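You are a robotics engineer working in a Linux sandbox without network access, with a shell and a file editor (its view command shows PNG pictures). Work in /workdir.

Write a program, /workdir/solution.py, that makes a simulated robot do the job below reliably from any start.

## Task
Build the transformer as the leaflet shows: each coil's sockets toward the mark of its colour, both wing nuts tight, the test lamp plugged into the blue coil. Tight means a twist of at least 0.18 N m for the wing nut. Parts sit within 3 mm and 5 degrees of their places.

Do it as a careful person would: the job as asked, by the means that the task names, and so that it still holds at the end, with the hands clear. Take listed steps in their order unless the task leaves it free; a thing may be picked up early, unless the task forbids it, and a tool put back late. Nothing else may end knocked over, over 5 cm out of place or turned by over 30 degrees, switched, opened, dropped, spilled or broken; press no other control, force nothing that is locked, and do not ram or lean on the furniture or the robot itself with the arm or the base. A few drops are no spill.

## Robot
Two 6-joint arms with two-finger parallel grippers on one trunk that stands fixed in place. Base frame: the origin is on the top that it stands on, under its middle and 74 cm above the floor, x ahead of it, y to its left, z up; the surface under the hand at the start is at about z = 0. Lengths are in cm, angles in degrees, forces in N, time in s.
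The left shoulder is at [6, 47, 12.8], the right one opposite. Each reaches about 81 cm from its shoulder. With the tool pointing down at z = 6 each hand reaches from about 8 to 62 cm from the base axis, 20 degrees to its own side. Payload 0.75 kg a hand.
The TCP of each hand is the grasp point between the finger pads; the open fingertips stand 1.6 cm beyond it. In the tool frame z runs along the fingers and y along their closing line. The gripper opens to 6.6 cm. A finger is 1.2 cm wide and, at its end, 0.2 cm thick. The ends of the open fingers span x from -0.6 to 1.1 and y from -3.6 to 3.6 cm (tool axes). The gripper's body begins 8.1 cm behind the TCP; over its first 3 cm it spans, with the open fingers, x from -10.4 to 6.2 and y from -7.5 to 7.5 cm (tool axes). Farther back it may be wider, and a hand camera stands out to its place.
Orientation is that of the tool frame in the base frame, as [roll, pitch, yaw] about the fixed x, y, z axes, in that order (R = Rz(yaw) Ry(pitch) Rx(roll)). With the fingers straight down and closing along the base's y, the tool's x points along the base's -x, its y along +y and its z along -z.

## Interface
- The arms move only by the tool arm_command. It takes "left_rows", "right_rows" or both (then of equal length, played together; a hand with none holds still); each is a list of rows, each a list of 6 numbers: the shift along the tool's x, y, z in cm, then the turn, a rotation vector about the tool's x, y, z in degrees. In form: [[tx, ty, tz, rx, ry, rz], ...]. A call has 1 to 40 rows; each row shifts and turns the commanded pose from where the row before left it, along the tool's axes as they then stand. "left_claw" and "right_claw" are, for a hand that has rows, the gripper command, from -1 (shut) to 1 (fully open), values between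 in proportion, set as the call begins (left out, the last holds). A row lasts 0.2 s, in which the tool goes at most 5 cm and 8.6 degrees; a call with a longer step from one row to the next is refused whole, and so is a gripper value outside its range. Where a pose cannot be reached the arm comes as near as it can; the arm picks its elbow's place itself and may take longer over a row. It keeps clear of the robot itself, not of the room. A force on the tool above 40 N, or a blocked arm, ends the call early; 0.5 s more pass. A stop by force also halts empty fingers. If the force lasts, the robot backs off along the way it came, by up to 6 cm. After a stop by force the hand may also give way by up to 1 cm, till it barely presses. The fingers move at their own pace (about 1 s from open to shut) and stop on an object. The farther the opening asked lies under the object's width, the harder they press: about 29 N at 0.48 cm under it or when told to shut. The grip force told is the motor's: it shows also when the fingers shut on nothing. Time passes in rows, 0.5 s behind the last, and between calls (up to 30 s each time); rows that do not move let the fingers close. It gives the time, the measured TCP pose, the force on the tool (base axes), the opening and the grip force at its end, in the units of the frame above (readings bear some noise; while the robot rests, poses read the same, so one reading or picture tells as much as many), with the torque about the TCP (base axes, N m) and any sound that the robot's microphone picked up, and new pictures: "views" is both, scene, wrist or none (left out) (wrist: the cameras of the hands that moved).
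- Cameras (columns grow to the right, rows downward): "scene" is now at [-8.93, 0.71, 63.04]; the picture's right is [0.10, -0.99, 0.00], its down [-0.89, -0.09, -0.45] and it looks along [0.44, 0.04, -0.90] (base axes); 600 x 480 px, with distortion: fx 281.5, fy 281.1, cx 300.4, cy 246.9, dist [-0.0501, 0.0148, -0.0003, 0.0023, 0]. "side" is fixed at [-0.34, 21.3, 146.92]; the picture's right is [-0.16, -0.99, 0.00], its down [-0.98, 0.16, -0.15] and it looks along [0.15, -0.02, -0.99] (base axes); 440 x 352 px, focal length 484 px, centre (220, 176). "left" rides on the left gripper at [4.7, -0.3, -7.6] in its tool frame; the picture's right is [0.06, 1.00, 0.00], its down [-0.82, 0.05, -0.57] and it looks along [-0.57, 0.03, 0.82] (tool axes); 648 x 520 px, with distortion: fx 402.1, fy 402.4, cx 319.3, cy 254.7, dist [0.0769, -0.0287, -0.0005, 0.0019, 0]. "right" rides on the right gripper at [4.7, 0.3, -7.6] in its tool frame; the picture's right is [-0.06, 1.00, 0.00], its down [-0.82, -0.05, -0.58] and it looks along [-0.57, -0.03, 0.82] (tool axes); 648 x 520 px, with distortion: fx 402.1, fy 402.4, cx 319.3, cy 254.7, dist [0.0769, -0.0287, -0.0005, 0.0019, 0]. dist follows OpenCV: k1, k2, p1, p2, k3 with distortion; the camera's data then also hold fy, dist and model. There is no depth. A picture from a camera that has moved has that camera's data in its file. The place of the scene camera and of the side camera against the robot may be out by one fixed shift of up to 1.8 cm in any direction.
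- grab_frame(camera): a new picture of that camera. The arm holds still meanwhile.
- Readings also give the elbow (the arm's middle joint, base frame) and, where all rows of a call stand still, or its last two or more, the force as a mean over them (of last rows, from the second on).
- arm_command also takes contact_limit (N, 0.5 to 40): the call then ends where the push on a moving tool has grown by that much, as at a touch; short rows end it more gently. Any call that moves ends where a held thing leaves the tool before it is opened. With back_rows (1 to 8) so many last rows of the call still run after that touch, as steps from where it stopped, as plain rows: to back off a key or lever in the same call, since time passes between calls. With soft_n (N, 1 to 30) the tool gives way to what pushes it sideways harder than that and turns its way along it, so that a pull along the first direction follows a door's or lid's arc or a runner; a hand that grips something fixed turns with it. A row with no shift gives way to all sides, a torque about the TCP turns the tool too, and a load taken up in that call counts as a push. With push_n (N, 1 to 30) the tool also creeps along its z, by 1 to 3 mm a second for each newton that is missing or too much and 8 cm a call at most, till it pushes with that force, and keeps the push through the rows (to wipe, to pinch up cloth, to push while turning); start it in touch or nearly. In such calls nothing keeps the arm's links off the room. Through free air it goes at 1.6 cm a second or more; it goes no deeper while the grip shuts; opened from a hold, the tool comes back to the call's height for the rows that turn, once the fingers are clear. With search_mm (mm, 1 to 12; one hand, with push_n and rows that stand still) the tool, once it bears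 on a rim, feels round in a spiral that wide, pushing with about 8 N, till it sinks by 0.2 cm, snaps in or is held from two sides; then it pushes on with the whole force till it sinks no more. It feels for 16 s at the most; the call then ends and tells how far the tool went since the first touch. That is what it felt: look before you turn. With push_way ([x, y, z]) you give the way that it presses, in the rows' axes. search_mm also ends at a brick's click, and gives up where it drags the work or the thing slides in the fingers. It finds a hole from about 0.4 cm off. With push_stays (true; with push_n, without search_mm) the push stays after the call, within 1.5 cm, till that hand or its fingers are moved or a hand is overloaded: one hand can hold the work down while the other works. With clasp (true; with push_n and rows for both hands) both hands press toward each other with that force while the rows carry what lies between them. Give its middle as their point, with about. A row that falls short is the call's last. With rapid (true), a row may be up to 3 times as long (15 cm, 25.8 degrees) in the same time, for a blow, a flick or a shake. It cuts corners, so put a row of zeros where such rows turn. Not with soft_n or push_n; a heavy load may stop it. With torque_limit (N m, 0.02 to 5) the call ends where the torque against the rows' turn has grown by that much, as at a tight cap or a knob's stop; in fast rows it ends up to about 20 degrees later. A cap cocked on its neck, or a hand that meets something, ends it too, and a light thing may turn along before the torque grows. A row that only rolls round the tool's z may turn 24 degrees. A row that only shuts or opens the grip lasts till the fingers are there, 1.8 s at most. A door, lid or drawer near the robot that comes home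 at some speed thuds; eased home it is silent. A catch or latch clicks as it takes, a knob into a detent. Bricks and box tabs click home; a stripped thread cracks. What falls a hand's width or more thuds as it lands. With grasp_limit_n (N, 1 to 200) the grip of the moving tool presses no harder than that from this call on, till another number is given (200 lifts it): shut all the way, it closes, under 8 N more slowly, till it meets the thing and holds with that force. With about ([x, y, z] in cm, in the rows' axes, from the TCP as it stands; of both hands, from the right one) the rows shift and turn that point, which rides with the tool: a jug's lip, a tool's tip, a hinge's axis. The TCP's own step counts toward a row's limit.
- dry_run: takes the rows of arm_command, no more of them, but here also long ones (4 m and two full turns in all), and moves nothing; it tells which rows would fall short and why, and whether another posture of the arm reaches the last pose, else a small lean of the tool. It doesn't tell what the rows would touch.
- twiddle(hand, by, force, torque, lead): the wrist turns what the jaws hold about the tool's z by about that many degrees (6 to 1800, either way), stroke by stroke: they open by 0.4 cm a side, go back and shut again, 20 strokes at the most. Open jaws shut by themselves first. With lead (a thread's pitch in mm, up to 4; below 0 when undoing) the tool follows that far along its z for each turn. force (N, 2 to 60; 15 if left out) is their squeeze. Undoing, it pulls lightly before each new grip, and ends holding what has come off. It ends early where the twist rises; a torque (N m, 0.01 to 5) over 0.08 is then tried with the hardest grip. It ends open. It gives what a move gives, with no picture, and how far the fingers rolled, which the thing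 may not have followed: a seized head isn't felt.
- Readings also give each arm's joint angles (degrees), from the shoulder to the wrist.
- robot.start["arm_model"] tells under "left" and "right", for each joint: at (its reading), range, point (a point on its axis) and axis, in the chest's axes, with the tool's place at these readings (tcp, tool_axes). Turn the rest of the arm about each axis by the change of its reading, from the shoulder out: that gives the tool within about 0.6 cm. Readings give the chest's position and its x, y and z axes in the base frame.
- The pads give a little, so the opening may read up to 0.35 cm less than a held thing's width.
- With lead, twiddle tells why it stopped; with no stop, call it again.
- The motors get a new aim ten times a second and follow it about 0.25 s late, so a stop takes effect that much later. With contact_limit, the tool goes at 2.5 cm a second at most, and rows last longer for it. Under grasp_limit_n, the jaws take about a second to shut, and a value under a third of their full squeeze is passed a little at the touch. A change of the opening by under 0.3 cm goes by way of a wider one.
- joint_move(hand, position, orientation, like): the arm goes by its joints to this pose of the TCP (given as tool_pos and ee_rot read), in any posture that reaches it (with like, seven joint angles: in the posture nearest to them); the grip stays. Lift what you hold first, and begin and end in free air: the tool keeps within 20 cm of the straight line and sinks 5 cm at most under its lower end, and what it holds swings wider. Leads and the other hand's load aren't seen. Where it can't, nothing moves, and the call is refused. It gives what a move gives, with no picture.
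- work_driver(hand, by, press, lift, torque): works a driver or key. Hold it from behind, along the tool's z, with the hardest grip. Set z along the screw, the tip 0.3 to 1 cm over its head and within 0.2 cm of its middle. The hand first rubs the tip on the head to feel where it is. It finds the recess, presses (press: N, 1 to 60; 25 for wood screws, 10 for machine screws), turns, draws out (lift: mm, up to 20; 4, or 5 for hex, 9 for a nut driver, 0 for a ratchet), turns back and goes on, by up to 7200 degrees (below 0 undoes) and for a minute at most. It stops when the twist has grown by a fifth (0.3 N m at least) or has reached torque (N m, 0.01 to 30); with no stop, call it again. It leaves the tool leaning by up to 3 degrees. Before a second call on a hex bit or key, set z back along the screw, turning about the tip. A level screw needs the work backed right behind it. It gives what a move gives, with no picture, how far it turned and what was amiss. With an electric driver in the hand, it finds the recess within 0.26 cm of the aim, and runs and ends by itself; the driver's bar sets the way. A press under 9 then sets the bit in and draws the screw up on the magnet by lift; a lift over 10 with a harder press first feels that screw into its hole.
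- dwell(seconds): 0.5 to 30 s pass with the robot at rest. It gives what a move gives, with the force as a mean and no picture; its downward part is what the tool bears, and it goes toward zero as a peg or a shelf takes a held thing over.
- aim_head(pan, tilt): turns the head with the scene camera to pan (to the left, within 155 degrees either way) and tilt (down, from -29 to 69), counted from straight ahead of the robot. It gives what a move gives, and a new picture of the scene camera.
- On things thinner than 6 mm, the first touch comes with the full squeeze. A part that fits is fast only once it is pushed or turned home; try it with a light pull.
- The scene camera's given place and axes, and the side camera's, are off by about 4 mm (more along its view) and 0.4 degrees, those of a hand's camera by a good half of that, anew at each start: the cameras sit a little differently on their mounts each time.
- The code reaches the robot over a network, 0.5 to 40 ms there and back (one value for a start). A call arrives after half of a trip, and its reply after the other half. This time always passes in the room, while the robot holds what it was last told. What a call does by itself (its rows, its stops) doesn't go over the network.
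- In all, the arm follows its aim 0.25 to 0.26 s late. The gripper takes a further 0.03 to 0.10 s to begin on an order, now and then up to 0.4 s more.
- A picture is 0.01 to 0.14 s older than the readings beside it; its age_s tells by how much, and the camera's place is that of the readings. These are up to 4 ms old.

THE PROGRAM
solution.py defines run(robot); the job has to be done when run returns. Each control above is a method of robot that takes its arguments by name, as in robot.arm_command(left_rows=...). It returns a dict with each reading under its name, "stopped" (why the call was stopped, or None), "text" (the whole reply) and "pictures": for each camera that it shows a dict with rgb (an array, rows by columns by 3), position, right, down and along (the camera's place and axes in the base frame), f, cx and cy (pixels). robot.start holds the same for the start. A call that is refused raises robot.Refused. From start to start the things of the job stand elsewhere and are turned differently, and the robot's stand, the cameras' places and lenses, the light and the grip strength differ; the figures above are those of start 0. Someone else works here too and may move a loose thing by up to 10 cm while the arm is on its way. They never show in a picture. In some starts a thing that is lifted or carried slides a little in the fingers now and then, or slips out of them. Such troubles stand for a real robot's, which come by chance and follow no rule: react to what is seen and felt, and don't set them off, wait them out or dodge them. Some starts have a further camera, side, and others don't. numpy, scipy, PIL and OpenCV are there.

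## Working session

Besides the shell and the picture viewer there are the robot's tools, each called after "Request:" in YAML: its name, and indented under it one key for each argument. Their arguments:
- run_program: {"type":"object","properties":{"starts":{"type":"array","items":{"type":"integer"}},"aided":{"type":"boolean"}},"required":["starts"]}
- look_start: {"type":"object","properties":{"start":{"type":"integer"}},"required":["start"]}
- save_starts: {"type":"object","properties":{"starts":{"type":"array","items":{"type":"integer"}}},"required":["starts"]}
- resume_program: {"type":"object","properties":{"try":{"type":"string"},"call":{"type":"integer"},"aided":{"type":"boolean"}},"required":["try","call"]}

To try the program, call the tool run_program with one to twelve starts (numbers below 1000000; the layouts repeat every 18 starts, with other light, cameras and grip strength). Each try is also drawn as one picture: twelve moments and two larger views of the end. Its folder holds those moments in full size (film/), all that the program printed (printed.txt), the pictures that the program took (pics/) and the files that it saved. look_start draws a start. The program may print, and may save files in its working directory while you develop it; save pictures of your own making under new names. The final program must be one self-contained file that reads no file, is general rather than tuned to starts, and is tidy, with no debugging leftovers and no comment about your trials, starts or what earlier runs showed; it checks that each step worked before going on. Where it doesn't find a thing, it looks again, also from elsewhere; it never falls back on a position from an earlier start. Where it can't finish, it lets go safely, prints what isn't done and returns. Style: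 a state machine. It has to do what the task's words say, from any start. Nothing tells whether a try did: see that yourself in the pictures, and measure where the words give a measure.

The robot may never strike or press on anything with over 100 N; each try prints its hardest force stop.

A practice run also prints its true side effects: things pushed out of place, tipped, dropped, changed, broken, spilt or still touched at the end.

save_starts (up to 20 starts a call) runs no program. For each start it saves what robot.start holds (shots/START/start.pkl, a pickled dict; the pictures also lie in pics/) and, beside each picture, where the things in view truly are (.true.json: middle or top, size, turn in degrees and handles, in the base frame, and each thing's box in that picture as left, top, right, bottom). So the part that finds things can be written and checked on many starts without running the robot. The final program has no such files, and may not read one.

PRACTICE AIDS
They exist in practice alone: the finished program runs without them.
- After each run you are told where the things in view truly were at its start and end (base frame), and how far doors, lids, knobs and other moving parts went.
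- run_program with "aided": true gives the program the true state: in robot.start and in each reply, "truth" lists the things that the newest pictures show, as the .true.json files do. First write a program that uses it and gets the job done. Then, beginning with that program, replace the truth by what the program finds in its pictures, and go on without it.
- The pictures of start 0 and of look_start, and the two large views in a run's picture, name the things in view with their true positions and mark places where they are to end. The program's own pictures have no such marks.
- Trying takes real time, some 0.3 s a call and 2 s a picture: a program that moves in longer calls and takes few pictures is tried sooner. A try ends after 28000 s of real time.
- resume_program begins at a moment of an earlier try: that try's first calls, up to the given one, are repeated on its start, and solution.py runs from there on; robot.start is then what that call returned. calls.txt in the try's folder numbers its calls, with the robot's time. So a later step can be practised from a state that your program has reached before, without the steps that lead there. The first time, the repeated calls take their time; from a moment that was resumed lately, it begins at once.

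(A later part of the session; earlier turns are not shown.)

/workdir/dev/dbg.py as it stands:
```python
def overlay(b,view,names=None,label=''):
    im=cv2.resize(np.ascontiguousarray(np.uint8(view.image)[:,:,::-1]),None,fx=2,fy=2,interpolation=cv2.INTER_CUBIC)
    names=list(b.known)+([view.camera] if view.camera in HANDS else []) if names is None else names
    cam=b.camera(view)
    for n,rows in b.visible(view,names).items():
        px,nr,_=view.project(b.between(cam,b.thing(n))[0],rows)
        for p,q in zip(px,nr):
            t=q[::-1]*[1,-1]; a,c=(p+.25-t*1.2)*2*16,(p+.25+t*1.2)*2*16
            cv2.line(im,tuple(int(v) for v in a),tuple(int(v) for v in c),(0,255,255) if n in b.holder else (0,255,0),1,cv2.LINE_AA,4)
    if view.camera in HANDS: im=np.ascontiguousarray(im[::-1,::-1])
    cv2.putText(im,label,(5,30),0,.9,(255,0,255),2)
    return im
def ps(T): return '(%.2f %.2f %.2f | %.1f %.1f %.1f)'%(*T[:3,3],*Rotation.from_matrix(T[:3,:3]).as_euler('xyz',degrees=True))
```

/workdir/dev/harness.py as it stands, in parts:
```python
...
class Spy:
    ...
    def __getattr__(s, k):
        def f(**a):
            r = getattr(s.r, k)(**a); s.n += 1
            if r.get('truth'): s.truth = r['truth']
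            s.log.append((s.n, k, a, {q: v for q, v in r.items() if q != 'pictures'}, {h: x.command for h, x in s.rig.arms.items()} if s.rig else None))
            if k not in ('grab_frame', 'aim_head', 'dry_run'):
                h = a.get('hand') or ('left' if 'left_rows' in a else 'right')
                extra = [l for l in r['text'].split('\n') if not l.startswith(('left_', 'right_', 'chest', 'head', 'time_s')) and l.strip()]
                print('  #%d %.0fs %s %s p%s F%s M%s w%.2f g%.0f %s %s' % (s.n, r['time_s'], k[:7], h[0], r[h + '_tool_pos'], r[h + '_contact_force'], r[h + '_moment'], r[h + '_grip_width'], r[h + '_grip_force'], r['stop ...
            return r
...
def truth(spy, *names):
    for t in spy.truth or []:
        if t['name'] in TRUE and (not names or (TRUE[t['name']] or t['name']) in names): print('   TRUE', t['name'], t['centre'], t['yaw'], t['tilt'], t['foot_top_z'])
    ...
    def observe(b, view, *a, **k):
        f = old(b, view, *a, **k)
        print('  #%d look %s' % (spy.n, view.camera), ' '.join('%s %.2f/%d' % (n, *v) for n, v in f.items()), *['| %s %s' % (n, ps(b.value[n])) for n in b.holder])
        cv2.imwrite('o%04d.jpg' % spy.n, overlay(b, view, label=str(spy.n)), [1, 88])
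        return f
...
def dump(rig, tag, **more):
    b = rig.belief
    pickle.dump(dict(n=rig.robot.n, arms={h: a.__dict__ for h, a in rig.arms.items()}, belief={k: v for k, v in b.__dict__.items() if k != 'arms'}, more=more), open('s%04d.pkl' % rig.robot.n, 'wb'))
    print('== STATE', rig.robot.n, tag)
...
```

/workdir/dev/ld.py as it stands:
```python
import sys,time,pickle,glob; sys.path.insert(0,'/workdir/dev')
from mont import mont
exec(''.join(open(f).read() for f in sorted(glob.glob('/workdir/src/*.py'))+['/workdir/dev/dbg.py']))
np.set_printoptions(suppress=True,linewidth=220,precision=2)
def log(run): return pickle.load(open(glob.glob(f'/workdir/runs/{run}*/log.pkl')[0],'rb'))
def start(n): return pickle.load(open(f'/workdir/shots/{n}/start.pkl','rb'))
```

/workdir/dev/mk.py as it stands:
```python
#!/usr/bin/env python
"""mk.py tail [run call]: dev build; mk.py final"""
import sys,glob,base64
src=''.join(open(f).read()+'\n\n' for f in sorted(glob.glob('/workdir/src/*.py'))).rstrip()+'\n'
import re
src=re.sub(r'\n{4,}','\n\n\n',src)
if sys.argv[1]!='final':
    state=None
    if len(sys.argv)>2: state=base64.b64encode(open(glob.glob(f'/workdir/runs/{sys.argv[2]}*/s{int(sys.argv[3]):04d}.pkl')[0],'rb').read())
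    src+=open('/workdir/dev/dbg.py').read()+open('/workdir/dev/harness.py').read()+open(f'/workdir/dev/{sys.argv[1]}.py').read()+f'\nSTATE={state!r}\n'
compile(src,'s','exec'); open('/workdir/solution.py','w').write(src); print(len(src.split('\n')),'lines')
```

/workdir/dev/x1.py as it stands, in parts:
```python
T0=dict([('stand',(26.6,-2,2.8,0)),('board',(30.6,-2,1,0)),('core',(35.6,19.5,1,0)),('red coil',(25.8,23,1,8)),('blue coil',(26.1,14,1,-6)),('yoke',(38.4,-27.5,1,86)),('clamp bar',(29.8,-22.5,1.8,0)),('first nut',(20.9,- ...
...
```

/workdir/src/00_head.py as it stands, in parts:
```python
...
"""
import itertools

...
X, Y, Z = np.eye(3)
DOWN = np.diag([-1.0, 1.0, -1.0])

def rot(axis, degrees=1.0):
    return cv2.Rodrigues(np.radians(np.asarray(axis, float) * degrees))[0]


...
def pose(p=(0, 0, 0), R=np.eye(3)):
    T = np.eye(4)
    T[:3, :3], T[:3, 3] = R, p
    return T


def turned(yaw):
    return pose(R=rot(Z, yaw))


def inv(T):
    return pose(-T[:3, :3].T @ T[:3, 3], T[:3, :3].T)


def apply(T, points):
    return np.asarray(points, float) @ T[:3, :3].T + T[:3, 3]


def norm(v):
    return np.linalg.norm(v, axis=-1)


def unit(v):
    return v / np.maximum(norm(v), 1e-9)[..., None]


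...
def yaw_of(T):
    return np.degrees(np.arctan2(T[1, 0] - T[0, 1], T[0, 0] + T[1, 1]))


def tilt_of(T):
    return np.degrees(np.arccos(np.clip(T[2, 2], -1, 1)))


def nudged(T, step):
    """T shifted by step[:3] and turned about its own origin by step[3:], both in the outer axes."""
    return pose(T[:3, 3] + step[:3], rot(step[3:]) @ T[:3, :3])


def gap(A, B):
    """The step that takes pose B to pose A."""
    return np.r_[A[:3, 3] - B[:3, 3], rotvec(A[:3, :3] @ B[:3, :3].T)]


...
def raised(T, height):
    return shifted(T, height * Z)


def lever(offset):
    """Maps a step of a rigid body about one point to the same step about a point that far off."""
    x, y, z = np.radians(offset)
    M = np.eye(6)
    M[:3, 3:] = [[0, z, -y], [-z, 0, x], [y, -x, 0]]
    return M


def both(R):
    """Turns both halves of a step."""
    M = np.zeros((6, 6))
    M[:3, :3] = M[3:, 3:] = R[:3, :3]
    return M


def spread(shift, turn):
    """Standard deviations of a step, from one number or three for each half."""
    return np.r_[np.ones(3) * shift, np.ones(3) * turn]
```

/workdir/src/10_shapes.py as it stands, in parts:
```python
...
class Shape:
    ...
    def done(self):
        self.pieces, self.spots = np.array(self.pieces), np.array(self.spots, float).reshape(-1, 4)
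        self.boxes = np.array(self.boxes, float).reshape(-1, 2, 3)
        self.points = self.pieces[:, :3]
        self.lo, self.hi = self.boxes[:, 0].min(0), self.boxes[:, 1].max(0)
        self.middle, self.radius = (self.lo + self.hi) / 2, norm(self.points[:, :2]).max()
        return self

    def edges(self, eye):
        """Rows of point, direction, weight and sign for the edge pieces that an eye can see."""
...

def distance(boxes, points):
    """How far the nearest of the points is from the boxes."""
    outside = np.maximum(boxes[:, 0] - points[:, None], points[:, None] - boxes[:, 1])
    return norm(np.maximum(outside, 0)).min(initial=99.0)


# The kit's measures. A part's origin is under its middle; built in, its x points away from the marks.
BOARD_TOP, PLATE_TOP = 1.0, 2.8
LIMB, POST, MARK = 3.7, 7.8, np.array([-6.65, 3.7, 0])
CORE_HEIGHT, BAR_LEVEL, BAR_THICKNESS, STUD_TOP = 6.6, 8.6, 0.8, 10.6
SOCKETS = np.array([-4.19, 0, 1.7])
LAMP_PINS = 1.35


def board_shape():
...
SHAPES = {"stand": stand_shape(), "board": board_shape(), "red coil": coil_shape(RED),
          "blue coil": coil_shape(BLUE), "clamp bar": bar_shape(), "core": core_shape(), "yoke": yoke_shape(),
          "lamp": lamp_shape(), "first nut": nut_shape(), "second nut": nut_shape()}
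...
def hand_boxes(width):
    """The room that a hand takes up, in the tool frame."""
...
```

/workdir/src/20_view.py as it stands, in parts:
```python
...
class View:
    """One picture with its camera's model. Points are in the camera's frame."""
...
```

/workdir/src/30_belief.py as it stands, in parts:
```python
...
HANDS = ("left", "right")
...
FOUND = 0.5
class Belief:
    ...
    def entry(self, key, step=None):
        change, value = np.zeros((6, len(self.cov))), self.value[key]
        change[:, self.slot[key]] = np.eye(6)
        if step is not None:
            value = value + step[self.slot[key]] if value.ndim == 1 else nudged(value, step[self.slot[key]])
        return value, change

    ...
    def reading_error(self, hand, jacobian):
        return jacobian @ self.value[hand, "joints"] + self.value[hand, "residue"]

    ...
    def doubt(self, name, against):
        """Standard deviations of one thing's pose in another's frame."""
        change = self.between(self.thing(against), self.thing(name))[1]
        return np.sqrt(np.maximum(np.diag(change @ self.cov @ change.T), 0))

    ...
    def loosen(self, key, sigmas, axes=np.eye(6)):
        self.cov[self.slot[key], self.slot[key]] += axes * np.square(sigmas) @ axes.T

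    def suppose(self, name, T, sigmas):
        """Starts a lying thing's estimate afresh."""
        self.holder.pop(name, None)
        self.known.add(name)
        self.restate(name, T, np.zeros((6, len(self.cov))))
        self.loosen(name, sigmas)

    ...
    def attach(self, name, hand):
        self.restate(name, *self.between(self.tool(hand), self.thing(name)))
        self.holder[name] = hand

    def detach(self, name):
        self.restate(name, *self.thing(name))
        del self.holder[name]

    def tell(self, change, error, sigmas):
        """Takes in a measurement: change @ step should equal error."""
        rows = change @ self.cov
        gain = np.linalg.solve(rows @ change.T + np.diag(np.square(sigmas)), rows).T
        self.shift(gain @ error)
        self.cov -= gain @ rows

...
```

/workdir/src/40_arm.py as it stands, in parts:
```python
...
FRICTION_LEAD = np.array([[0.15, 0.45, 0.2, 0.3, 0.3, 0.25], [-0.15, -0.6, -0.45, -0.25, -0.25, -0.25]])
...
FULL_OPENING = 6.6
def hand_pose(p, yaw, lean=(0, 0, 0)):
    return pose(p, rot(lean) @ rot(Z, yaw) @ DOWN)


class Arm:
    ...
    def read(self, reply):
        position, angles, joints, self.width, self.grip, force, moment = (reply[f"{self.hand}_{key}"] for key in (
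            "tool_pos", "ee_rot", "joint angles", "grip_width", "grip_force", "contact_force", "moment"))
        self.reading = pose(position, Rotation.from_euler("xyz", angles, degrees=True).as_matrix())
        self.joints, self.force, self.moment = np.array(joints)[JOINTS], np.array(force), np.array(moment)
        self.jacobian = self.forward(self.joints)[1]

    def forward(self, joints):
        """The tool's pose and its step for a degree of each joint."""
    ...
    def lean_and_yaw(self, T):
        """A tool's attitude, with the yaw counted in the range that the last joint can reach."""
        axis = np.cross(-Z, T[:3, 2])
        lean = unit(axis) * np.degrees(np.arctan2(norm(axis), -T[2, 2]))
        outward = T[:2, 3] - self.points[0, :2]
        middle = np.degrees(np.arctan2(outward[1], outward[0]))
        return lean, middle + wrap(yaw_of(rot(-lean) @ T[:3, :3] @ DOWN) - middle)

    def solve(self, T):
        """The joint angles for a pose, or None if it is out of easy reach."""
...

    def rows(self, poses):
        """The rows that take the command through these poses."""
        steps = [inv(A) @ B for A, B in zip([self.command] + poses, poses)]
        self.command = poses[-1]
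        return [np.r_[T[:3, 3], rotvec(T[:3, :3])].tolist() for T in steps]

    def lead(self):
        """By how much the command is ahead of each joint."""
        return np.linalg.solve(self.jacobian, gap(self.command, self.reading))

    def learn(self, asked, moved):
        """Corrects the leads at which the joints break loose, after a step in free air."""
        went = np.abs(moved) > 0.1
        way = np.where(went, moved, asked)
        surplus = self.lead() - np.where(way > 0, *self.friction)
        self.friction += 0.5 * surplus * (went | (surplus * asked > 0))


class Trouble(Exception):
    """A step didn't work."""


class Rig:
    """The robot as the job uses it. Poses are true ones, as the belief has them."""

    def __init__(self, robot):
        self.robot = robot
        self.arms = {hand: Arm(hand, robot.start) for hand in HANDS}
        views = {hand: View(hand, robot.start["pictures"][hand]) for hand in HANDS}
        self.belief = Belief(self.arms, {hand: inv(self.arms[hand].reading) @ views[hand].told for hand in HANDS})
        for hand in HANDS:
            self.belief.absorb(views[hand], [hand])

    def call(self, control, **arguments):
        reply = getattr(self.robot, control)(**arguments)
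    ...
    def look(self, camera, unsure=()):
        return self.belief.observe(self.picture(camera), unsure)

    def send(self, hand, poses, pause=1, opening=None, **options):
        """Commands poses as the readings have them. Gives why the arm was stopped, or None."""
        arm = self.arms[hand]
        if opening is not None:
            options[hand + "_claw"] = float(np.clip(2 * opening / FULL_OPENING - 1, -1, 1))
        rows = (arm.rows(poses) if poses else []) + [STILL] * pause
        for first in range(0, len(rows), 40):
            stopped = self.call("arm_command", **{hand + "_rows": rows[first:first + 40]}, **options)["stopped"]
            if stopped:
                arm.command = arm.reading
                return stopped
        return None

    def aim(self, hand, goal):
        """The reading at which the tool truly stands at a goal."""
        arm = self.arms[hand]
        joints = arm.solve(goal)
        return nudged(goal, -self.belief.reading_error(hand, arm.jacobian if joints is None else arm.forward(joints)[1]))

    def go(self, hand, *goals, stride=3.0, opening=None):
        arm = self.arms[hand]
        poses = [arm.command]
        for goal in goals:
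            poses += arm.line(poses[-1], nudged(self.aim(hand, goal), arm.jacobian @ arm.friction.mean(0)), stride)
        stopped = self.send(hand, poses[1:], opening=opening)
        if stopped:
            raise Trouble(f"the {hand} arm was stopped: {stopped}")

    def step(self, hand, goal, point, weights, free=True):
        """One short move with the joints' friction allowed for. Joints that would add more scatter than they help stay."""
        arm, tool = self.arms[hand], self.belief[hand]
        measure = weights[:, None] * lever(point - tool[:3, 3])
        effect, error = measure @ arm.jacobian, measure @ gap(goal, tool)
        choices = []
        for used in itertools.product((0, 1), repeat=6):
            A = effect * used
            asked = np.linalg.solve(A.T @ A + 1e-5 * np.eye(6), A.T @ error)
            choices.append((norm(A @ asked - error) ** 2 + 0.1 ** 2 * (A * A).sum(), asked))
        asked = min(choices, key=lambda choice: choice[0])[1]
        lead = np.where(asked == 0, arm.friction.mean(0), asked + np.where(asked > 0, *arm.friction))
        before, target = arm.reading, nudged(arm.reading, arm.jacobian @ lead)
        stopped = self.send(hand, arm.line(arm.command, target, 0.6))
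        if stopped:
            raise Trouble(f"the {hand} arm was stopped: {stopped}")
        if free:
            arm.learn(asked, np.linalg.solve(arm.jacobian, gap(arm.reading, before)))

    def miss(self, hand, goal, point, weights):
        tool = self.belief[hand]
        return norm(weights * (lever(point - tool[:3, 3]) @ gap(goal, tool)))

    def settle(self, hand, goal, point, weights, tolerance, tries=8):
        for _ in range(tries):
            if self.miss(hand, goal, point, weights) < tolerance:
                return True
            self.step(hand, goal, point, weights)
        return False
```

```bash
cd /workdir; python - <<'E'
p='/workdir/src/40_arm.py'; s=open(p).read()
i=s.index('    def rows(self, poses):'); j=s.index('class Trouble')
s=s[:i]+'''    def rows(self, poses):
        """The rows that take the command through these poses."""
        rows = []
        for B in poses:
            step = gap(B, self.command)
            count = int(max(norm(step[:3]) / 4.8, norm(step[3:]) / 8.4)) + 1
            for _ in range(count):
                rows.append((both(self.command).T @ step / count).tolist())
                self.command = nudged(self.command, step / count)
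        return rows

    def lead(self):
        """By how much the command is ahead of each joint."""
        return np.linalg.solve(self.jacobian, gap(self.command, self.reading))

    def lead_for(self, motion, lead):
        """The leads that just overcome friction for joints that are to move, and leave the others at rest."""
        upper, lower = self.friction
        margin = np.minimum(0.3, (upper - lower) / 2)
        resting = np.clip(lead, lower + margin, upper - margin)
        return np.where(np.abs(motion) < 0.02, resting, np.where(motion > 0, upper, lower))

    def learn(self, asked, moved):
        """Corrects the leads at which the joints break loose, after a move in free air."""
        went = np.abs(moved) > 0.1
        rising = np.where(went, moved, asked) > 0
        surplus = self.lead() - np.where(rising, *self.friction)
        surplus *= np.where(went, 0.5, 0.8 * (surplus * asked > 0))
        self.friction += np.where([rising, ~rising], 1, 0.5 * went) * surplus
        excess = np.maximum(np.diff(self.friction, axis=0) - 0.7 * np.diff(FRICTION_LEAD, axis=0), 0)
        self.friction += excess * [[0.5], [-0.5]]


'''+s[j:]
i=s.index('    def aim(self, hand, goal):')
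s=s[:i]+'''    def go(self, hand, *goals, stride=3.0, opening=None):
        """Moves through poses in free air, with the joints' friction allowed for."""
        arm, path, poses = self.arms[hand], [self.belief[hand]], []
        for goal in goals:
            path += arm.line(path[-1], goal, stride)
        joints, jacobian, lead = arm.joints, arm.jacobian, arm.lead()
        for A, B in zip(path, path[1:]):
            motion = np.linalg.solve(jacobian.T @ jacobian + 1e-4 * np.eye(6), jacobian.T @ gap(B, A))
            joints = joints + motion
            jacobian, lead = arm.forward(joints)[1], arm.lead_for(motion, lead)
            poses.append(nudged(B, jacobian @ lead - self.belief.reading_error(hand, jacobian)))
        self.send(hand, poses, opening=opening)
        arm.learn(0 * motion, motion * (np.abs(motion) > 0.25))

    def step(self, hand, goal, point, weights, free=True):
        """One short move of a point toward its goal. Joints that would add more scatter than help stay at rest."""
        arm, tool = self.arms[hand], self.belief[hand]
        measure = weights[:, None] * lever(point - tool[:3, 3])
        effect, error = measure @ arm.jacobian, measure @ gap(goal, tool)
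        choices = []
        for used in itertools.product((0, 1), repeat=6):
            A = effect * used
            asked = np.linalg.solve(A.T @ A + 1e-4 * np.eye(6), A.T @ error)
            choices.append((norm(A @ asked - error) ** 2 + JOINT_SCATTER ** 2 * (A * A).sum(), asked))
        asked, before = min(choices, key=lambda choice: choice[0])[1], arm.reading
        lead = arm.lead_for(asked, arm.lead())
        shares = np.linspace(0, 1, int(norm(arm.jacobian[:3] @ asked) / 0.6) + 2)[1:]
        self.send(hand, [nudged(before, arm.jacobian @ (lead + share * asked)) for share in shares])
        if free:
            arm.learn(asked, np.linalg.solve(arm.jacobian, gap(arm.reading, before)))
        return asked.any()

    def miss(self, hand, goal, point, weights):
        tool = self.belief[hand]
        return norm(weights * (lever(point - tool[:3, 3]) @ gap(goal, tool)))

    def settle(self, hand, goal, point, weights, tolerance, tries=6):
        for _ in range(tries):
            if self.miss(hand, goal, point, weights) < tolerance or not self.step(hand, goal, point, weights):
                break

    def grip(self, hand, opening):
        self.send(hand, [], pause=2 + int(abs(opening - self.arms[hand].width) / 3), opening=opening)
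'''
s=s.replace('''Commands poses as the readings have them. Gives why the arm was stopped, or None.''','''Commands poses as the readings have them.''')
s=s.replace('''                arm.command = arm.reading
                return stopped
        return None
''','''                arm.command, arm.friction = arm.reading, FRICTION_LEAD.copy()
                raise Trouble(f"the {hand} arm was stopped: {stopped}")
''')
s=s.replace("STILL = ","JOINT_SCATTER = 0.08\nSTILL = ")
open(p,'w').write(s)

p='/workdir/src/10_shapes.py'; s=open(p).read()
s=s.replace('''        self.middle, self.radius = (self.lo + self.hi) / 2, norm(self.points[:, :2]).max()
''','''        self.middle, self.radius = (self.lo + self.hi) / 2, norm(self.points[:, :2]).max()
        self.frame = frame_points(self.boxes)
''')
s=s.replace('''def distance(boxes, points):
    """How far the nearest of the points is from the boxes."""
    outside = np.maximum(boxes[:, 0] - points[:, None], points[:, None] - boxes[:, 1])
    return norm(np.maximum(outside, 0)).min(initial=99.0)
''','''def distance(boxes, points):
    """How far the nearest of the points is from the boxes; below zero inside one."""
    outside = np.maximum(boxes[:, 0] - points[:, None], points[:, None] - boxes[:, 1])
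    return (norm(np.maximum(outside, 0)) + np.minimum(outside.max(2), 0)).min(initial=99.0)


def frame_points(boxes, spacing=1.0):
    """Points along the boxes' edges."""
    found = []
    for (lo, hi), axis in itertools.product(boxes, range(3)):
        ticks = [np.linspace(a, b, 2 + (i == axis) * int((b - a) / spacing)) for i, (a, b) in enumerate(zip(lo, hi))]
        found += itertools.product(*ticks)
    return np.unique(found, axis=0)
''')
open(p,'w').write(s)
E
cat > src/50_plan.py <<'E'
# ------------------------------------------------------------------------------------------ planning

Handle = collections.namedtuple("Handle", "centre axis width bite")
Grasp = collections.namedtuple("Grasp", "hand handle tool goal")
FINGERTIPS, WRIST, REACH = 1.62, 20.0, 59.0

COIL_HANDLES = [Handle([0, 0, 3.2], X, 5.2, 1.0)]
NUT_HANDLES = [Handle([0, 0, 1.15], Y, 3.36, 0.8)]
HANDLES = {"core": [Handle([0, k * LIMB, 5.1], Y, 2.0, 1.0) for k in (1, -1)],
           "red coil": COIL_HANDLES, "blue coil": COIL_HANDLES,
           "yoke": [Handle([0, 0, 1], X, 2.0, 0.65)],
           "clamp bar": [Handle([0, 0, 0.4], X, 2.0, 0.3)],
           "first nut": NUT_HANDLES, "second nut": NUT_HANDLES,
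           "lamp": [Handle([0, 0, 0.87], Y, 3.6, 0.55)]}


class Planner:
    """Chooses grasps and paths that are in reach and clear of the things."""

    def __init__(self, rig):
        self.arms, self.belief = rig.arms, rig.belief

    def room(self, boxes, T, skip=()):
        """How far boxes at a pose are from the board's top and from the lying things."""
        corners = apply(T, np.array([box[pick, range(3)] for box in boxes for pick in CORNERS]))
        lo, hi = corners.min(0) - 3, corners.max(0) + 3
        least = corners[:, 2].min() - self.ground(T[:3, 3])
        for name in self.belief.known - {"board", *skip, *self.belief.holder}:
            shape, B = SHAPES[name], self.belief[name]
            points = apply(B, shape.frame)
            if (points.min(0) < hi).all() and (points.max(0) > lo).all():
                least = min(least, distance(boxes, apply(inv(T), points)), distance(shape.boxes, apply(inv(B), corners)))
        return least

    def ground(self, point):
        """The level of the board, or beside it of the table."""
        board = self.belief["board"]
        on_board = (np.abs(apply(inv(board), point))[:2] < SHAPES["board"].hi[:2] + 1).all()
        return board[2, 3] - (0 if on_board else BOARD_TOP)

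    def stretch(self, hand, T):
        """The distance of the wrist from the shoulder."""
        return norm(T[:3, 3] - WRIST * T[:3, 2] - self.arms[hand].points[1])

    def in_reach(self, hand, T):
        """A pose leaned toward the shoulder as far as the arm needs."""
        axis = unit(np.cross(T[:3, 3] - self.arms[hand].points[1], Z))
        for _ in range(30):
            if self.stretch(hand, T) < REACH - 1:
                break
            T = nudged(T, np.r_[0, 0, 0, 2 * axis])
        return T

    def grasps(self, name, goals, hands=HANDS, lift=2.0, square=False):
        """The grasps, best first, that take a thing from where it lies to one of the goal poses."""
        here, found = self.belief[name], []
        for handle, way, lean in itertools.product(HANDLES[name], (1, -1), [0] if square else range(-180, 180, 10)):
            closing = way * handle.axis
            along = rot(handle.axis, lean) @ (X if handle.axis[2] else -Z)
            R = np.array([np.cross(closing, along), closing, along]).T
            for share, goal, hand in itertools.product((1, 0.7, 0.3), goals, hands):
                tool = pose(handle.centre + along * (share * handle.bite - FINGERTIPS), R)
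                ends = here @ tool, goal @ tool
                leans = [tilt_of(T @ pose(R=DOWN)) for T in ends]
                stretch = max(self.stretch(hand, raised(T, height)) for T, height in zip(ends, (2, lift)))
                if max(leans) < 56 and stretch < REACH:
                    facing = ends[1][:2, 0] @ unit(self.arms[hand].points[0, :2] - goal[:2, 3])
                    cost = sum(leans) / 60 + 1.5 * (1 - share) + max(stretch - 54, 0) ** 2 / 15 - 0.3 * facing
                    found.append((cost, Grasp(hand, handle, tool, goal)))
        checked = []
        for cost, grasp in sorted(found, key=lambda item: item[0]):
            if checked and cost > checked[0][0]:
                break
            ends, width = (here @ grasp.tool, grasp.goal @ grasp.tool), grasp.handle.width
            rooms = [self.room(hand_boxes(width + extra), T, [name]) for T, extra in zip(ends, (1.0, 0.3))]
            if min(rooms) > -0.1 and all(self.arms[grasp.hand].solve(T) is not None for T in ends):
                checked.append((cost + 6 * sum(max(0.25 - room, 0) for room in rooms), grasp))
                checked.sort(key=lambda item: item[0])
        return checked

    def route(self, hand, goal, width, skip=()):
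        """Poses that rise, pass over the things and come down on a goal."""
        arm, start = self.arms[hand], self.belief[hand]
        bodies = [(hand_boxes(width), np.eye(4))]
        bodies += [(SHAPES[name].boxes, self.belief.value[name]) for name, by in self.belief.holder.items() if by == hand]
        line, rises = [start] + arm.line(start, goal, 1.5), []
        for T in line:
            rise = 0.0
            while rise < 25 and min(self.room(boxes, self.in_reach(hand, raised(T, rise)) @ B, skip)
                                    for boxes, B in bodies) < 1.3:
                rise += 0.75
            rises.append(rise)
        if max(rises) == 0:
            return [goal]
        rises = np.array([max(rises[max(i - 1, 0):i + 2]) for i in range(len(line))])
        ridge = [0]
        while ridge[-1] < len(line) - 1:
            slopes = (rises[ridge[-1] + 1:] - rises[ridge[-1]]) / np.arange(1, len(line) - ridge[-1])
            ridge.append(len(line) - 1 - slopes[::-1].argmax())
        return [self.in_reach(hand, raised(line[i], rises[i])) for i in ridge] + [goal]
E
sed -i 's/^import itertools/import collections\nimport itertools/' src/00_head.py
sed -i 's/^DOWN = np.diag(\[-1.0, 1.0, -1.0\])/&\nCORNERS = np.array(list(itertools.product((0, 1), repeat=3)))/' src/00_head.py
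cat > /tmp/a.py <<'E'
exec(open('/workdir/dev/ld.py').read())
exec(open('/workdir/dev/x1.py').read())
class R: pass
for sh in ((0,0),(0,5),(-5,5)):
    r=R(); r.start=start(2); rig=Rig(r); b=rig.belief; P=Planner(rig)
    for n,(x,y,z,yaw) in T0.items(): b.suppose(n,pose([x+sh[0],y+sh[1],z],rot(Z,yaw)),spread([1,1,.03],[.1,.1,4]))
    S=b['stand']
    for n,p,lift in (('core',(0,0,0),3),('red coil',(0,3.7,2),6),('blue coil',(0,-3.7,2),6),('yoke',(0,0,6.6),1.5),('clamp bar',(0,0,8.6),3),('first nut',(0,-7.8,9.4),2),('second nut',(0,7.8,9.4),2),('lamp',(-4.19,-3.7,3.7),2.5)):
        goals=[S@pose(p,rot(Z,y)) for y in (range(0,360,30) if 'nut' in n else (0,180) if SHAPES[n].symmetric else (0,))]
        t=time.time(); g=P.grasps(n,goals,lift=lift,square='nut' in n)
        print(n,round(time.time()-t,2),len(g))
        for c,q in g[:2]:
            a=rig.arms[q.hand]; print('    %.2f'%c,q.hand,q.tool[:3,3],a.lean_and_yaw(b[n]@q.tool),a.lean_and_yaw(q.goal@q.tool),a.solve(q.goal@q.tool),'%.2f %.2f'%(P.room(hand_boxes(q.handle.width+1),b[n]@q.tool,[n]),P.room(hand_boxes(q.handle.width+.3),q.goal@q.tool,[n])))
        b.suppose(n,goals[0],spread(.1,.1))
E
python /tmp/a.py
```

```text
core 0.13 22
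    0.76 left [ 0.   -3.7   5.72] (array([ 0., -0.,  0.]), np.float64(-180.0)) (array([ 0., -0.,  0.]), np.float64(1.4210854715202004e-14)) [65.54 31.05 72.33  0.04 76.65 65.5 ] 4.12 0.10
    0.76 left [0.   3.7  5.72] (array([ 0., -0.,  0.]), np.float64(-7.105427357601002e-15)) (array([ 0., -0.,  0.]), np.float64(1.4210854715202004e-14)) [65.54 31.05 72.33  0.04 76.65 65.5 ] 4.12 0.10
red coil 0.02 1
    -0.27 left [0.   0.   3.82] (array([ 0., -0.,  0.]), np.float64(-82.0)) (array([ 0., -0.,  0.]), np.float64(-89.99999999999999)) [ 65.55  31.01  72.2   -0.02  76.84 -24.47] 2.22 1.75
blue coil 0.02 1
    0.41 left [0.   0.21 3.78] (array([-19.89,   2.09,   0.  ]), np.float64(-96.00000000000003)) (array([-20.,  -0.,   0.]), np.float64(-90.0)) [ 65.72  32.32  72.39   9.58  57.35 -28.21] 1.92 1.75
yoke 0.03 2
    -0.27 right [0.   0.   1.97] (array([ 0., -0.,  0.]), np.float64(-3.999999999999986)) (array([ 0., -0.,  0.]), np.float64(90.00000000000001)) [ 65.4   29.29  69.74  -0.02  81.01 -24.66] 0.37 0.78
    -0.27 right [0.   0.   1.97] (array([ 0., -0.,  0.]), np.float64(176.00000000000006)) (array([ 0., -0.,  0.]), np.float64(90.00000000000001)) [ 65.4   29.29  69.74  -0.02  81.01 -24.66] 0.37 0.78
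clamp bar 0.05 4
    0.11 right [0.   0.   1.72] (array([ 0., -0.,  0.]), np.float64(-90.0)) (array([ 0., -0.,  0.]), np.float64(90.00000000000001)) [ 65.4   28.78  67.22  -0.02  84.04 -24.67] 0.92 0.19
    0.11 right [0.   0.   1.72] (array([ 0., -0.,  0.]), np.float64(90.0)) (array([ 0., -0.,  0.]), np.float64(90.00000000000001)) [ 65.4   28.78  67.22  -0.02  84.04 -24.67] 0.92 0.19
first nut 0.17 0
second nut 0.0 0
lamp 0.07 10
    0.55 right [0.   0.   1.94] (array([ 0., -0.,  0.]), np.float64(1.4210854715202004e-14)) (array([ 0., -0.,  0.]), np.float64(0.0)) [68.33 20.89 89.18  0.04 69.95 68.24] 1.99 0.14
    0.55 right [0.   0.   1.94] (array([ 0., -0.,  0.]), np.float64(180.0)) (array([ 0., -0.,  0.]), np.float64(0.0)) [68.33 20.89 89.18  0.04 69.95 68.24] 1.99 0.14
core 0.19 42
    0.75 left [ 0.   -3.7   5.72] (array([ 0., -0.,  0.]), np.float64(-180.0)) (array([ 0., -0.,  0.]), np.float64(-2.1316282072803006e-14)) [62.92 22.32 86.75  0.04 70.95 62.88] 4.12 0.10
    0.75 left [0.   3.7  5.72] (array([ 0., -0.,  0.]), np.float64(7.105427357601002e-15)) (array([ 0., -0.,  0.]), np.float64(7.105427357601002e-15)) [62.92 22.32 86.75  0.04 70.95 62.88] 4.12 0.10
red coil 0.02 1
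    -0.27 left [0.   0.   3.82] (array([ 0., -0.,  0.]), np.float64(-82.0)) (array([ 0., -0.,  0.]), np.float64(-90.0)) [ 62.94  22.27  86.64  -0.02  71.15 -27.08] 2.22 1.75
blue coil 0.02 1
    0.06 left [0.   0.11 3.81] (array([-9.95,  1.05,  0.  ]), np.float64(-96.00000000000003)) (array([-10.,  -0.,   0.]), np.float64(-89.99999999999999)) [ 64.98  28.99  76.23   4.59  65.81 -26.6 ] 1.17 1.75
yoke 0.03 2
    0.39 right [0.   0.17 1.96] (array([-0.7 , -9.98,  0.  ]), np.float64(-3.999999999999986)) (array([10., -0.,  0.]), np.float64(90.0)) [ 66.04  32.16  65.51   4.2   73.27 -24.92] 0.20 0.63
    0.39 right [ 0.   -0.17  1.96] (array([ 0.7 ,  9.98, -0.  ]), np.float64(176.0)) (array([10., -0.,  0.]), np.float64(90.0)) [ 66.04  32.16  65.51   4.2   73.27 -24.92] 0.20 0.63
clamp bar 0.07 10
    0.84 right [0.   0.23 1.7 ] (array([-10.,  -0.,   0.]), np.float64(-90.0)) (array([10., -0.,  0.]), np.float64(90.0)) [ 66.01  31.59  63.13   4.15  76.21 -24.72] 0.74 0.15
    0.84 right [ 0.   -0.23  1.7 ] (array([10., -0.,  0.]), np.float64(90.0)) (array([10., -0.,  0.]), np.float64(90.0)) [ 66.01  31.59  63.13   4.15  76.21 -24.72] 0.74 0.15
first nut 0.17 0
second nut 0.0 0
lamp 0.08 12
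    0.56 right [0.   0.   1.94] (array([ 0., -0.,  0.]), np.float64(-7.105427357601002e-15)) (array([ 0., -0.,  0.]), np.float64(0.0)) [70.48 29.77 74.65  0.04 75.59 70.41] 1.99 0.14
    0.56 right [0.   0.   1.94] (array([ 0., -0.,  0.]), np.float64(180.0)) (array([ 0., -0.,  0.]), np.float64(0.0)) [70.48 29.77 74.65  0.04 75.59 70.41] 1.99 0.14
core 0.23 54
    0.78 left [0.   3.7  5.72] (array([ 0., -0.,  0.]), np.float64(-180.0)) (array([ 0., -0.,  0.]), np.float64(1.4210854715202004e-14)) [71.88 31.94 70.81  0.04 77.27 71.85] 4.12 0.10
    0.78 left [0.   3.7  5.72] (array([ 0., -0.,  0.]), np.float64(-7.105427357601002e-15)) (array([ 0., -0.,  0.]), np.float64(0.0)) [68.83 18.65 92.52  0.04 68.85 68.79] 4.12 0.10
red coil 0.02 1
    -0.28 left [0.   0.   3.82] (array([ 0., -0.,  0.]), np.float64(-82.0)) (array([ 0., -0.,  0.]), np.float64(-90.0)) [ 68.85  18.59  92.4   -0.02  69.06 -21.17] 2.22 1.75
blue coil 0.02 1
    0.05 left [0.   0.11 3.81] (array([-9.95,  1.05,  0.  ]), np.float64(-96.00000000000003)) (array([-10.,  -0.,   0.]), np.float64(-90.0)) [ 70.54  25.32  82.32   3.7   63.01 -20.9 ] 1.17 1.75
yoke 0.03 2
    0.00 right [0.   0.   1.97] (array([ 0., -0.,  0.]), np.float64(-3.999999999999993)) (array([ 0., -0.,  0.]), np.float64(90.0)) [ 72.67  36.03  58.2   -0.02  85.81 -17.4 ] 0.37 0.78
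    0.00 right [0.   0.   1.97] (array([ 0., -0.,  0.]), np.float64(176.00000000000006)) (array([ 0., -0.,  0.]), np.float64(90.0)) [ 72.67  36.03  58.2   -0.02  85.81 -17.4 ] 0.37 0.78
clamp bar 0.07 10
    0.65 right [0.   0.23 1.7 ] (array([-10.,  -0.,   0.]), np.float64(-89.99999999999999)) (array([10., -0.,  0.]), np.float64(90.0)) [ 71.38  27.47  70.01   3.31  73.11 -19.39] 0.74 0.15
    0.65 right [ 0.   -0.23  1.7 ] (array([10., -0.,  0.]), np.float64(90.00000000000001)) (array([10., -0.,  0.]), np.float64(90.0)) [ 71.38  27.47  70.01   3.31  73.11 -19.39] 0.74 0.15
first nut 0.18 0
second nut 0.0 0
lamp 0.08 12
    0.59 right [0.   0.   1.94] (array([ 0., -0.,  0.]), np.float64(0.0)) (array([ 0., -0.,  0.]), np.float64(0.0)) [76.16 26.92 79.42  0.04 73.67 76.08] 1.99 0.14
    0.59 right [0.   0.   1.94] (array([ 0., -0.,  0.]), np.float64(180.0)) (array([ 0., -0.,  0.]), np.float64(0.0)) [76.16 26.92 79.42  0.04 73.67 76.08] 1.99 0.14
```

```bash
cd /workdir; cat >> /tmp/a.py <<'E'
for n,(x,y,z,yaw) in T0.items(): b.suppose(n,pose([x,y,z],rot(Z,yaw)),spread([1,1,.03],[.1,.1,4]))
for n in('first nut','second nut'):
  for yaw in(0,180):
    T=b[n]@hand_pose([0,0,1.97],yaw); print(n,yaw,P.room(hand_boxes(4.4),T,[n]),rig.arms['right'].lean_and_yaw(T),rig.arms['right'].solve(T),[ (k,round(P.room(hand_boxes(4.4),T,set(SHAPES)-{k}),2)) for k in('stand','clamp bar','lamp')])
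E
python /tmp/a.py | tail -4
```

```text
first nut 0 -0.09182524769319578 (array([ 0., -0.,  0.]), np.float64(110.00000000000001)) [ 64.31   9.41 118.62  -0.05  52.   -45.72] [('stand', np.float64(-0.09)), ('clamp bar', np.float64(0.37)), ('lamp', np.float64(0.37))]
first nut 180 -0.091825247693194 (array([ 0., -0.,  0.]), np.float64(-70.00000000000001)) [ 64.33   9.4  118.64   0.03  51.93 134.24] [('stand', np.float64(-0.09)), ('clamp bar', np.float64(0.37)), ('lamp', np.float64(0.37))]
second nut 0 0.36999999999999966 (array([ 0., -0.,  0.]), np.float64(110.0)) [ 56.14   4.23 125.91  -0.06  49.88 -53.89] [('stand', np.float64(0.37)), ('clamp bar', np.float64(0.37)), ('lamp', np.float64(0.37))]
second nut 180 0.36999999999999966 (array([ 0., -0.,  0.]), np.float64(-70.00000000000001)) [ 56.15   4.21 125.94   0.04  49.82 126.06] [('stand', np.float64(0.37)), ('clamp bar', np.float64(0.37)), ('lamp', np.float64(0.37))]
```

```bash
cd /workdir; cat > src/60_hand.py <<'E'
# ------------------------------------------------------------------------------------------ handling

Seat = collections.namedtuple("Seat", "base place entry")


class Handler:
    """Picks things up, sets them in and lets go of them."""

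    def __init__(self, rig):
        self.rig, self.arms, self.belief, self.planner = rig, rig.arms, rig.belief, Planner(rig)

    def travel(self, hand, goal, opening=None, skip=()):
        width = max(self.arms[hand].width, opening or 0)
        self.rig.go(hand, *self.planner.route(hand, goal, width, skip), opening=opening)

    def sight(self, hand, name, shift, turn):
        """Looks at a thing that may have shifted and turned by so much. Tells whether it was seen."""
        self.belief.loosen(name, spread(shift, turn))
        fit, weight = self.rig.look(hand, [name]).get(name, (0, 0))
        return fit >= FOUND

    def pick(self, name, grasp):
        rig, belief, hand, handle = self.rig, self.belief, grasp.hand, grasp.handle
        self.travel(hand, self.planner.in_reach(hand, raised(belief[name] @ grasp.tool, 5)), FULL_OPENING)
        if not self.sight(hand, name, [0.3, 0.3, 0.02], [0.1, 0.1, 3]):
            raise Trouble(f"the {name} isn't where it was")
        rig.go(hand, raised(belief[name] @ grasp.tool, 2.5), raised(belief[name] @ grasp.tool, 0.5), stride=1.2,
               opening=min(handle.width + 1.6, FULL_OPENING))
        if not self.sight(hand, name, [0.1, 0.1, 0.01], [0.1, 0.1, 1]):
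            raise Trouble(f"the {name} isn't where it was")
        goal = belief[name] @ grasp.tool
        rig.settle(hand, goal, goal[:3, 3], spread([0.7, 0.7, 1], 0.04), 0.13)
        self.take(name, grasp)

    def take(self, name, grasp):
        """Shuts the fingers on a thing, which lines it up with them."""
        belief, hand, handle = self.belief, grasp.hand, grasp.handle
        self.rig.grip(hand, 0)
        if not -0.4 < self.arms[hand].width - handle.width < 0.15:
            raise Trouble(f"the fingers missed the {name}")
        belief.attach(name, hand)
        belief.loosen(name, spread([0.08, 0.4, 0.05], [4, 1, 6]))
        held, change = belief.entry(name)
        axis, offset = held[:3, :3] @ handle.axis, held[:3, :3] @ handle.centre
        swing = np.degrees(np.cross(axis, np.sign(axis[1]) * Y))
        belief.tell((lever(offset) @ change)[[1, 3, 5]], [-held[1, 3] - offset[1], swing[0], swing[2]], [0.04, 0.7, 0.7])

    def check_hold(self, name, shift=0.03, turn=0.4):
        hand = self.belief.holder[name]
        if not self.sight(hand, name, shift, turn) and not self.sight(hand, name, 0.4, 6):
            raise Trouble(f"the {name} has moved in the fingers")

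    def set_in(self, name, seat):
        rig, belief, hand = self.rig, self.belief, self.belief.holder[name]
        swing = 0.015 * SHAPES[name].radius
        weights = spread([1, 1, 0.35], [max(swing, 0.04), 0.04, swing])

        def place(height):
            return raised(belief[seat.base] @ seat.place, height)

        def target(height):
            return place(height) @ inv(belief.value[name]), place(height)[:3, 3], weights

        def level():
            return (inv(place(0)) @ belief[name])[2, 3]

        def lower(to, stride):
            stalls = 0
            while level() > to and stalls < 2:
                before = level()
                rig.step(hand, *target(max(before - stride, to - 0.2) - 0.4 * stalls), free=False)
                stalls = stalls + 1 if before - level() < 0.08 else 0
                print("     level", ps(inv(place(0)) @ belief[name]))
            return stalls == 0

        self.travel(hand, self.planner.in_reach(hand, target(seat.entry + 2)[0]))
        self.check_hold(name, 0.08, 1.5)
        rig.go(hand, target(seat.entry + 0.6)[0], stride=0.7)
        for _ in range(6):
            rig.settle(hand, *target(seat.entry + 0.3), 0.1, 4)
            self.check_hold(name)
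            rig.settle(hand, *target(seat.entry + 0.25), 0.05)
            print("     hover", ps(inv(place(0)) @ belief[name]), belief.doubt(name, seat.base))
            if lower(seat.entry - 0.35, 0.35):
                lower(0.03, 0.6)
            self.check_hold(name, 0.05, 1)
            print("     end", ps(inv(place(0)) @ belief[name]))
            if level() < 0.2:
                return
        raise Trouble(f"the {name} doesn't go in")

    def let_go(self, name, gap=0.7):
        hand = self.belief.holder[name]
        self.belief.detach(name)
        self.rig.grip(hand, min(self.arms[hand].width + gap, FULL_OPENING))
        tool = self.belief[hand]
        self.rig.go(hand, raised(tool, 2.5), self.planner.in_reach(hand, raised(tool, 5.5)), stride=1.2)
        self.rig.grip(hand, FULL_OPENING)
        return self.sight(hand, name, 0.08, 1.5)
E
python - <<'E'
p='/workdir/dev/harness.py'; s=open(p).read()
s=s.replace("'head', 'time_s'))","'head', 'time_s', 'left joints', 'right joints'))")
open(p,'w').write(s)
E
cat > dev/x2.py <<'E'
T0=dict([('stand',(26.6,-2,2.8,0)),('board',(30.6,-2,1,0)),('core',(35.6,19.5,1,0)),('red coil',(25.8,23,1,8)),('blue coil',(26.1,14,1,-6)),('yoke',(38.4,-27.5,1,86)),('clamp bar',(29.8,-22.5,1.8,0)),('first nut',(20.9,-16,1,110)),('second nut',(23.3,-21.2,1,110)),('lamp',(22.1,-27.5,2.65,0))])
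SEATS={'core':Seat('stand',pose(),2.0),'red coil':Seat('core',pose([0,3.7,2]),4.6),'blue coil':Seat('core',pose([0,-3.7,2]),4.6),'yoke':Seat('core',pose([0,0,6.6]),.6),'clamp bar':Seat('stand',pose([0,0,8.6]),2.0)}
def main(rig,more):
    b=rig.belief; spy=rig.robot; H=Handler(rig)
    if more is None:
        for n,(x,y,z,yaw) in T0.items(): b.suppose(n,pose([x,y,z],rot(Z,yaw)),spread([1,1,.03],[.1,.1,4]))
        b.observe(View('scene',spy.start['pictures']['scene']))
        rig.go('right',hand_pose([26,-26,22],60)); rig.look('right')
        rig.go('left',hand_pose([26,16,19],-60)); rig.look('left')
    for name in list(SEATS)[more['k'] if more else 0:]:
        seat=SEATS[name]; print('=====',name)
        if name=='yoke': H.travel('left',hand_pose([26,24,20],-70))
        flips=(0,180) if SHAPES[name].symmetric else (0,)
        if seat.base=='core' and abs(yaw_of(b['core']))>90: seat=seat._replace(place=turned(180)@seat.place)
        g=H.planner.grasps(name,[b[seat.base]@seat.place@turned(f) for f in flips],lift=seat.entry+1)[0][1]
        seat=seat._replace(place=seat.place@turned(180*round(yaw_of(inv(b[seat.base]@seat.place)@g.goal)/180)))
        H.pick(name,g); rig.go(g.hand,raised(b[g.hand],2.5),stride=1); H.check_hold(name,.1,2); truth(spy,name)
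        H.set_in(name,seat); print(H.let_go(name),ps(inv(b['stand'])@b[name])); truth(spy,name,'core')
        dump(rig,name,k=list(SEATS).index(name)+1)
E
python dev/mk.py x2
```

```text
1221 lines
```

Request:
run_program:
  starts: [2]
  aided: true

```text
start 2: the program crashed; ended at 45 s after 34 calls; force stops 0; side effects: none; picture: runs/008_start2/film.png
truly, at the start (base frame, cm): iron core middle [35.6, 19.5, 4.6], turned -90.0 degrees; red coil middle [24.5, 22.8, 3.1], turned -82.0 degrees; blue coil middle [24.8, 14.1, 3.1], turned -96.0 degrees; iron yoke middle [38.4, -27.5, 2.0], turned -4.0 degrees; clamp bar middle [29.8, -22.5, 2.2], turned -90.0 degrees; wing nut middle [20.9, -16.0, 2.0], turned -160.0 degrees; wing nut middle [23.3, -21.2, 2.0], turned -160.0 degrees; test lamp middle [22.1, -27.5, 3.8], turned -90.0 degrees; core stand middle [25.3, -2.0, 7.2], turned -90.0 degrees; grey work board middle [30.6, -2.0, 1.3], turned -90.0 degrees; red patch lead middle [37.0, 38.0, 0.2]; red banana plug middle [22.0, 36.0, 0.6], turned 94.0 degrees; knurled nut middle [21.9, -44.5, 1.7], turned 180.0 degrees; red banana plug middle [22.0, 40.0, 0.6], turned 117.0 degrees; transformer leaflet middle [60.6, 36.5, 13.3], turned -90.0 degrees; yellow banana plug middle [22.0, 42.4, 0.6], turned -95.0 degrees
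truly, at the end (base frame, cm): iron core middle [26.6, -2.1, 6.4], turned 90.0 degrees; red coil middle [30.0, 22.2, 3.1], turned -83.0 degrees; blue coil middle [24.8, 14.1, 3.1], turned -96.0 degrees; iron yoke middle [38.4, -27.5, 2.0], turned -4.0 degrees; clamp bar middle [29.8, -22.5, 2.2], turned -90.0 degrees; wing nut middle [20.9, -16.0, 2.0], turned -160.0 degrees; wing nut middle [23.3, -21.2, 2.0], turned -160.0 degrees; test lamp middle [22.1, -27.5, 3.8], turned -90.0 degrees; red banana plug middle [22.0, 36.0, 0.6], turned 94.0 degrees; red banana plug middle [22.0, 40.0, 0.6], turned 117.0 degrees; red patch lead middle [37.0, 38.0, 0.2]; yellow banana plug middle [22.0, 42.4, 0.6], turned -95.0 degrees; yellow banana plug middle [22.0, 46.4, 0.6], turned 91.0 degrees; yellow patch lead middle [37.0, 44.4, 0.2]; core stand middle [25.3, -2.0, 7.2], turned -90.0 degrees; grey work board middle [30.6, -2.0, 1.3], turned -90.0 degrees
  #20 29s arm_com l p[26.22, 1.51, 10.95] F[2.2, -4.5, -6.3] M[0.14, -0.08, -0.02] w1.97 g31  
  #21 30s arm_com l p[26.16, 1.35, 10.96] F[2.2, -4.7, -5.7] M[0.38, 0.03, 0.02] w1.97 g30  
  #22 31s arm_com l p[26.39, 1.54, 10.99] F[2.1, -6.5, -5.4] M[0.08, 0.01, -0.01] w1.97 g30  
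  #23 32s arm_com l p[26.09, 1.51, 11.01] F[-1.7, 3.5, -8.4] M[0.07, -0.12, -0.01] w1.97 g30  
     hover (0.13 -0.12 2.20 | -0.4 -0.6 0.4) [0.06 0.06 0.06 0.23 0.23 0.2 ]
  #24 33s arm_com l p[26.31, 1.35, 10.57] F[0.1, -0.7, -2.3] M[0.32, 0.13, 0.03] w1.97 g30  
     level (-0.12 0.05 1.78 | -0.2 -0.1 0.1)
  #25 34s arm_com l p[26.24, 1.34, 10.1] F[-0.1, 1.1, -3.5] M[0.25, -0.05, 0.0] w1.97 g30  
     level (-0.01 0.02 1.28 | -0.6 -0.3 -0.1)
  #26 35s arm_com l p[26.21, 1.38, 9.37] F[0.3, -2.5, -2.6] M[0.4, 0.02, -0.03] w1.97 g30  
     level (0.03 0.00 0.57 | -0.4 -0.3 -0.2)
  #27 36s arm_com l p[26.24, 1.33, 8.76] F[-0.5, 2.5, 0.3] M[0.11, 0.0, 0.0] w1.97 g30  
     level (-0.04 0.09 -0.02 | -0.0 -0.1 0.1)
  #28 look left stand 0.80/46 board 0.80/7 blue coil 0.85/10 core 0.74/46 | core (-0.04 -3.70 5.77 | 180.0 -0.4 -0.0)
     end (-0.02 0.09 0.06 | 0.3 -0.3 0.1)
  #29 38s arm_com l p[26.24, 1.32, 8.76] F[-0.4, 1.3, 0.1] M[0.05, 0.06, 0.0] w2.67 g0  
  #30 40s arm_com l p[26.23, 1.26, 14.61] F[-0.1, -1.5, -4.3] M[-0.16, -0.04, 0.02] w2.67 g0  
  #31 41s arm_com l p[26.25, 1.21, 14.79] F[2.1, -6.0, -0.4] M[0.08, 0.12, 0.01] w6.57 g0  
  #32 look left stand 0.76/73 board 0.82/20 blue coil 0.82/45 core 0.71/93
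True (0.02 -0.07 -0.05 | -0.1 -0.1 -179.6)
   TRUE iron core [26.6, -2.1, 6.4] 90.0 0 [2.8, 10.0]
== STATE 32 core
===== red coil
  #33 45s arm_com l p[25.55, 22.54, 10.51] F[4.3, -5.0, 1.5] M[0.1, 0.11, -0.01] w6.57 g0  
  #34 look left stand 0.78/207 board 0.82/36 blue coil 0.90/151 core 0.71/28 red coil 0.12/129
cpu 5.29157474
Traceback (most recent call last):
  File "solution.py", line 1197, in run
    try: main(rig, more)
         ~~~~^^^^^^^^^^^
  File "solution.py", line 1216, in main
    H.pick(name,g); rig.go(g.hand,raised(b[g.hand],2.5),stride=1); H.check_hold(name,.1,2); truth(spy,name)
    ~~~~~~^^^^^^^^
  File "solution.py", line 1065, in pick
    raise Trouble(f"the {name} isn't where it was")
<run_path>.Trouble: the red coil isn't where it was
```

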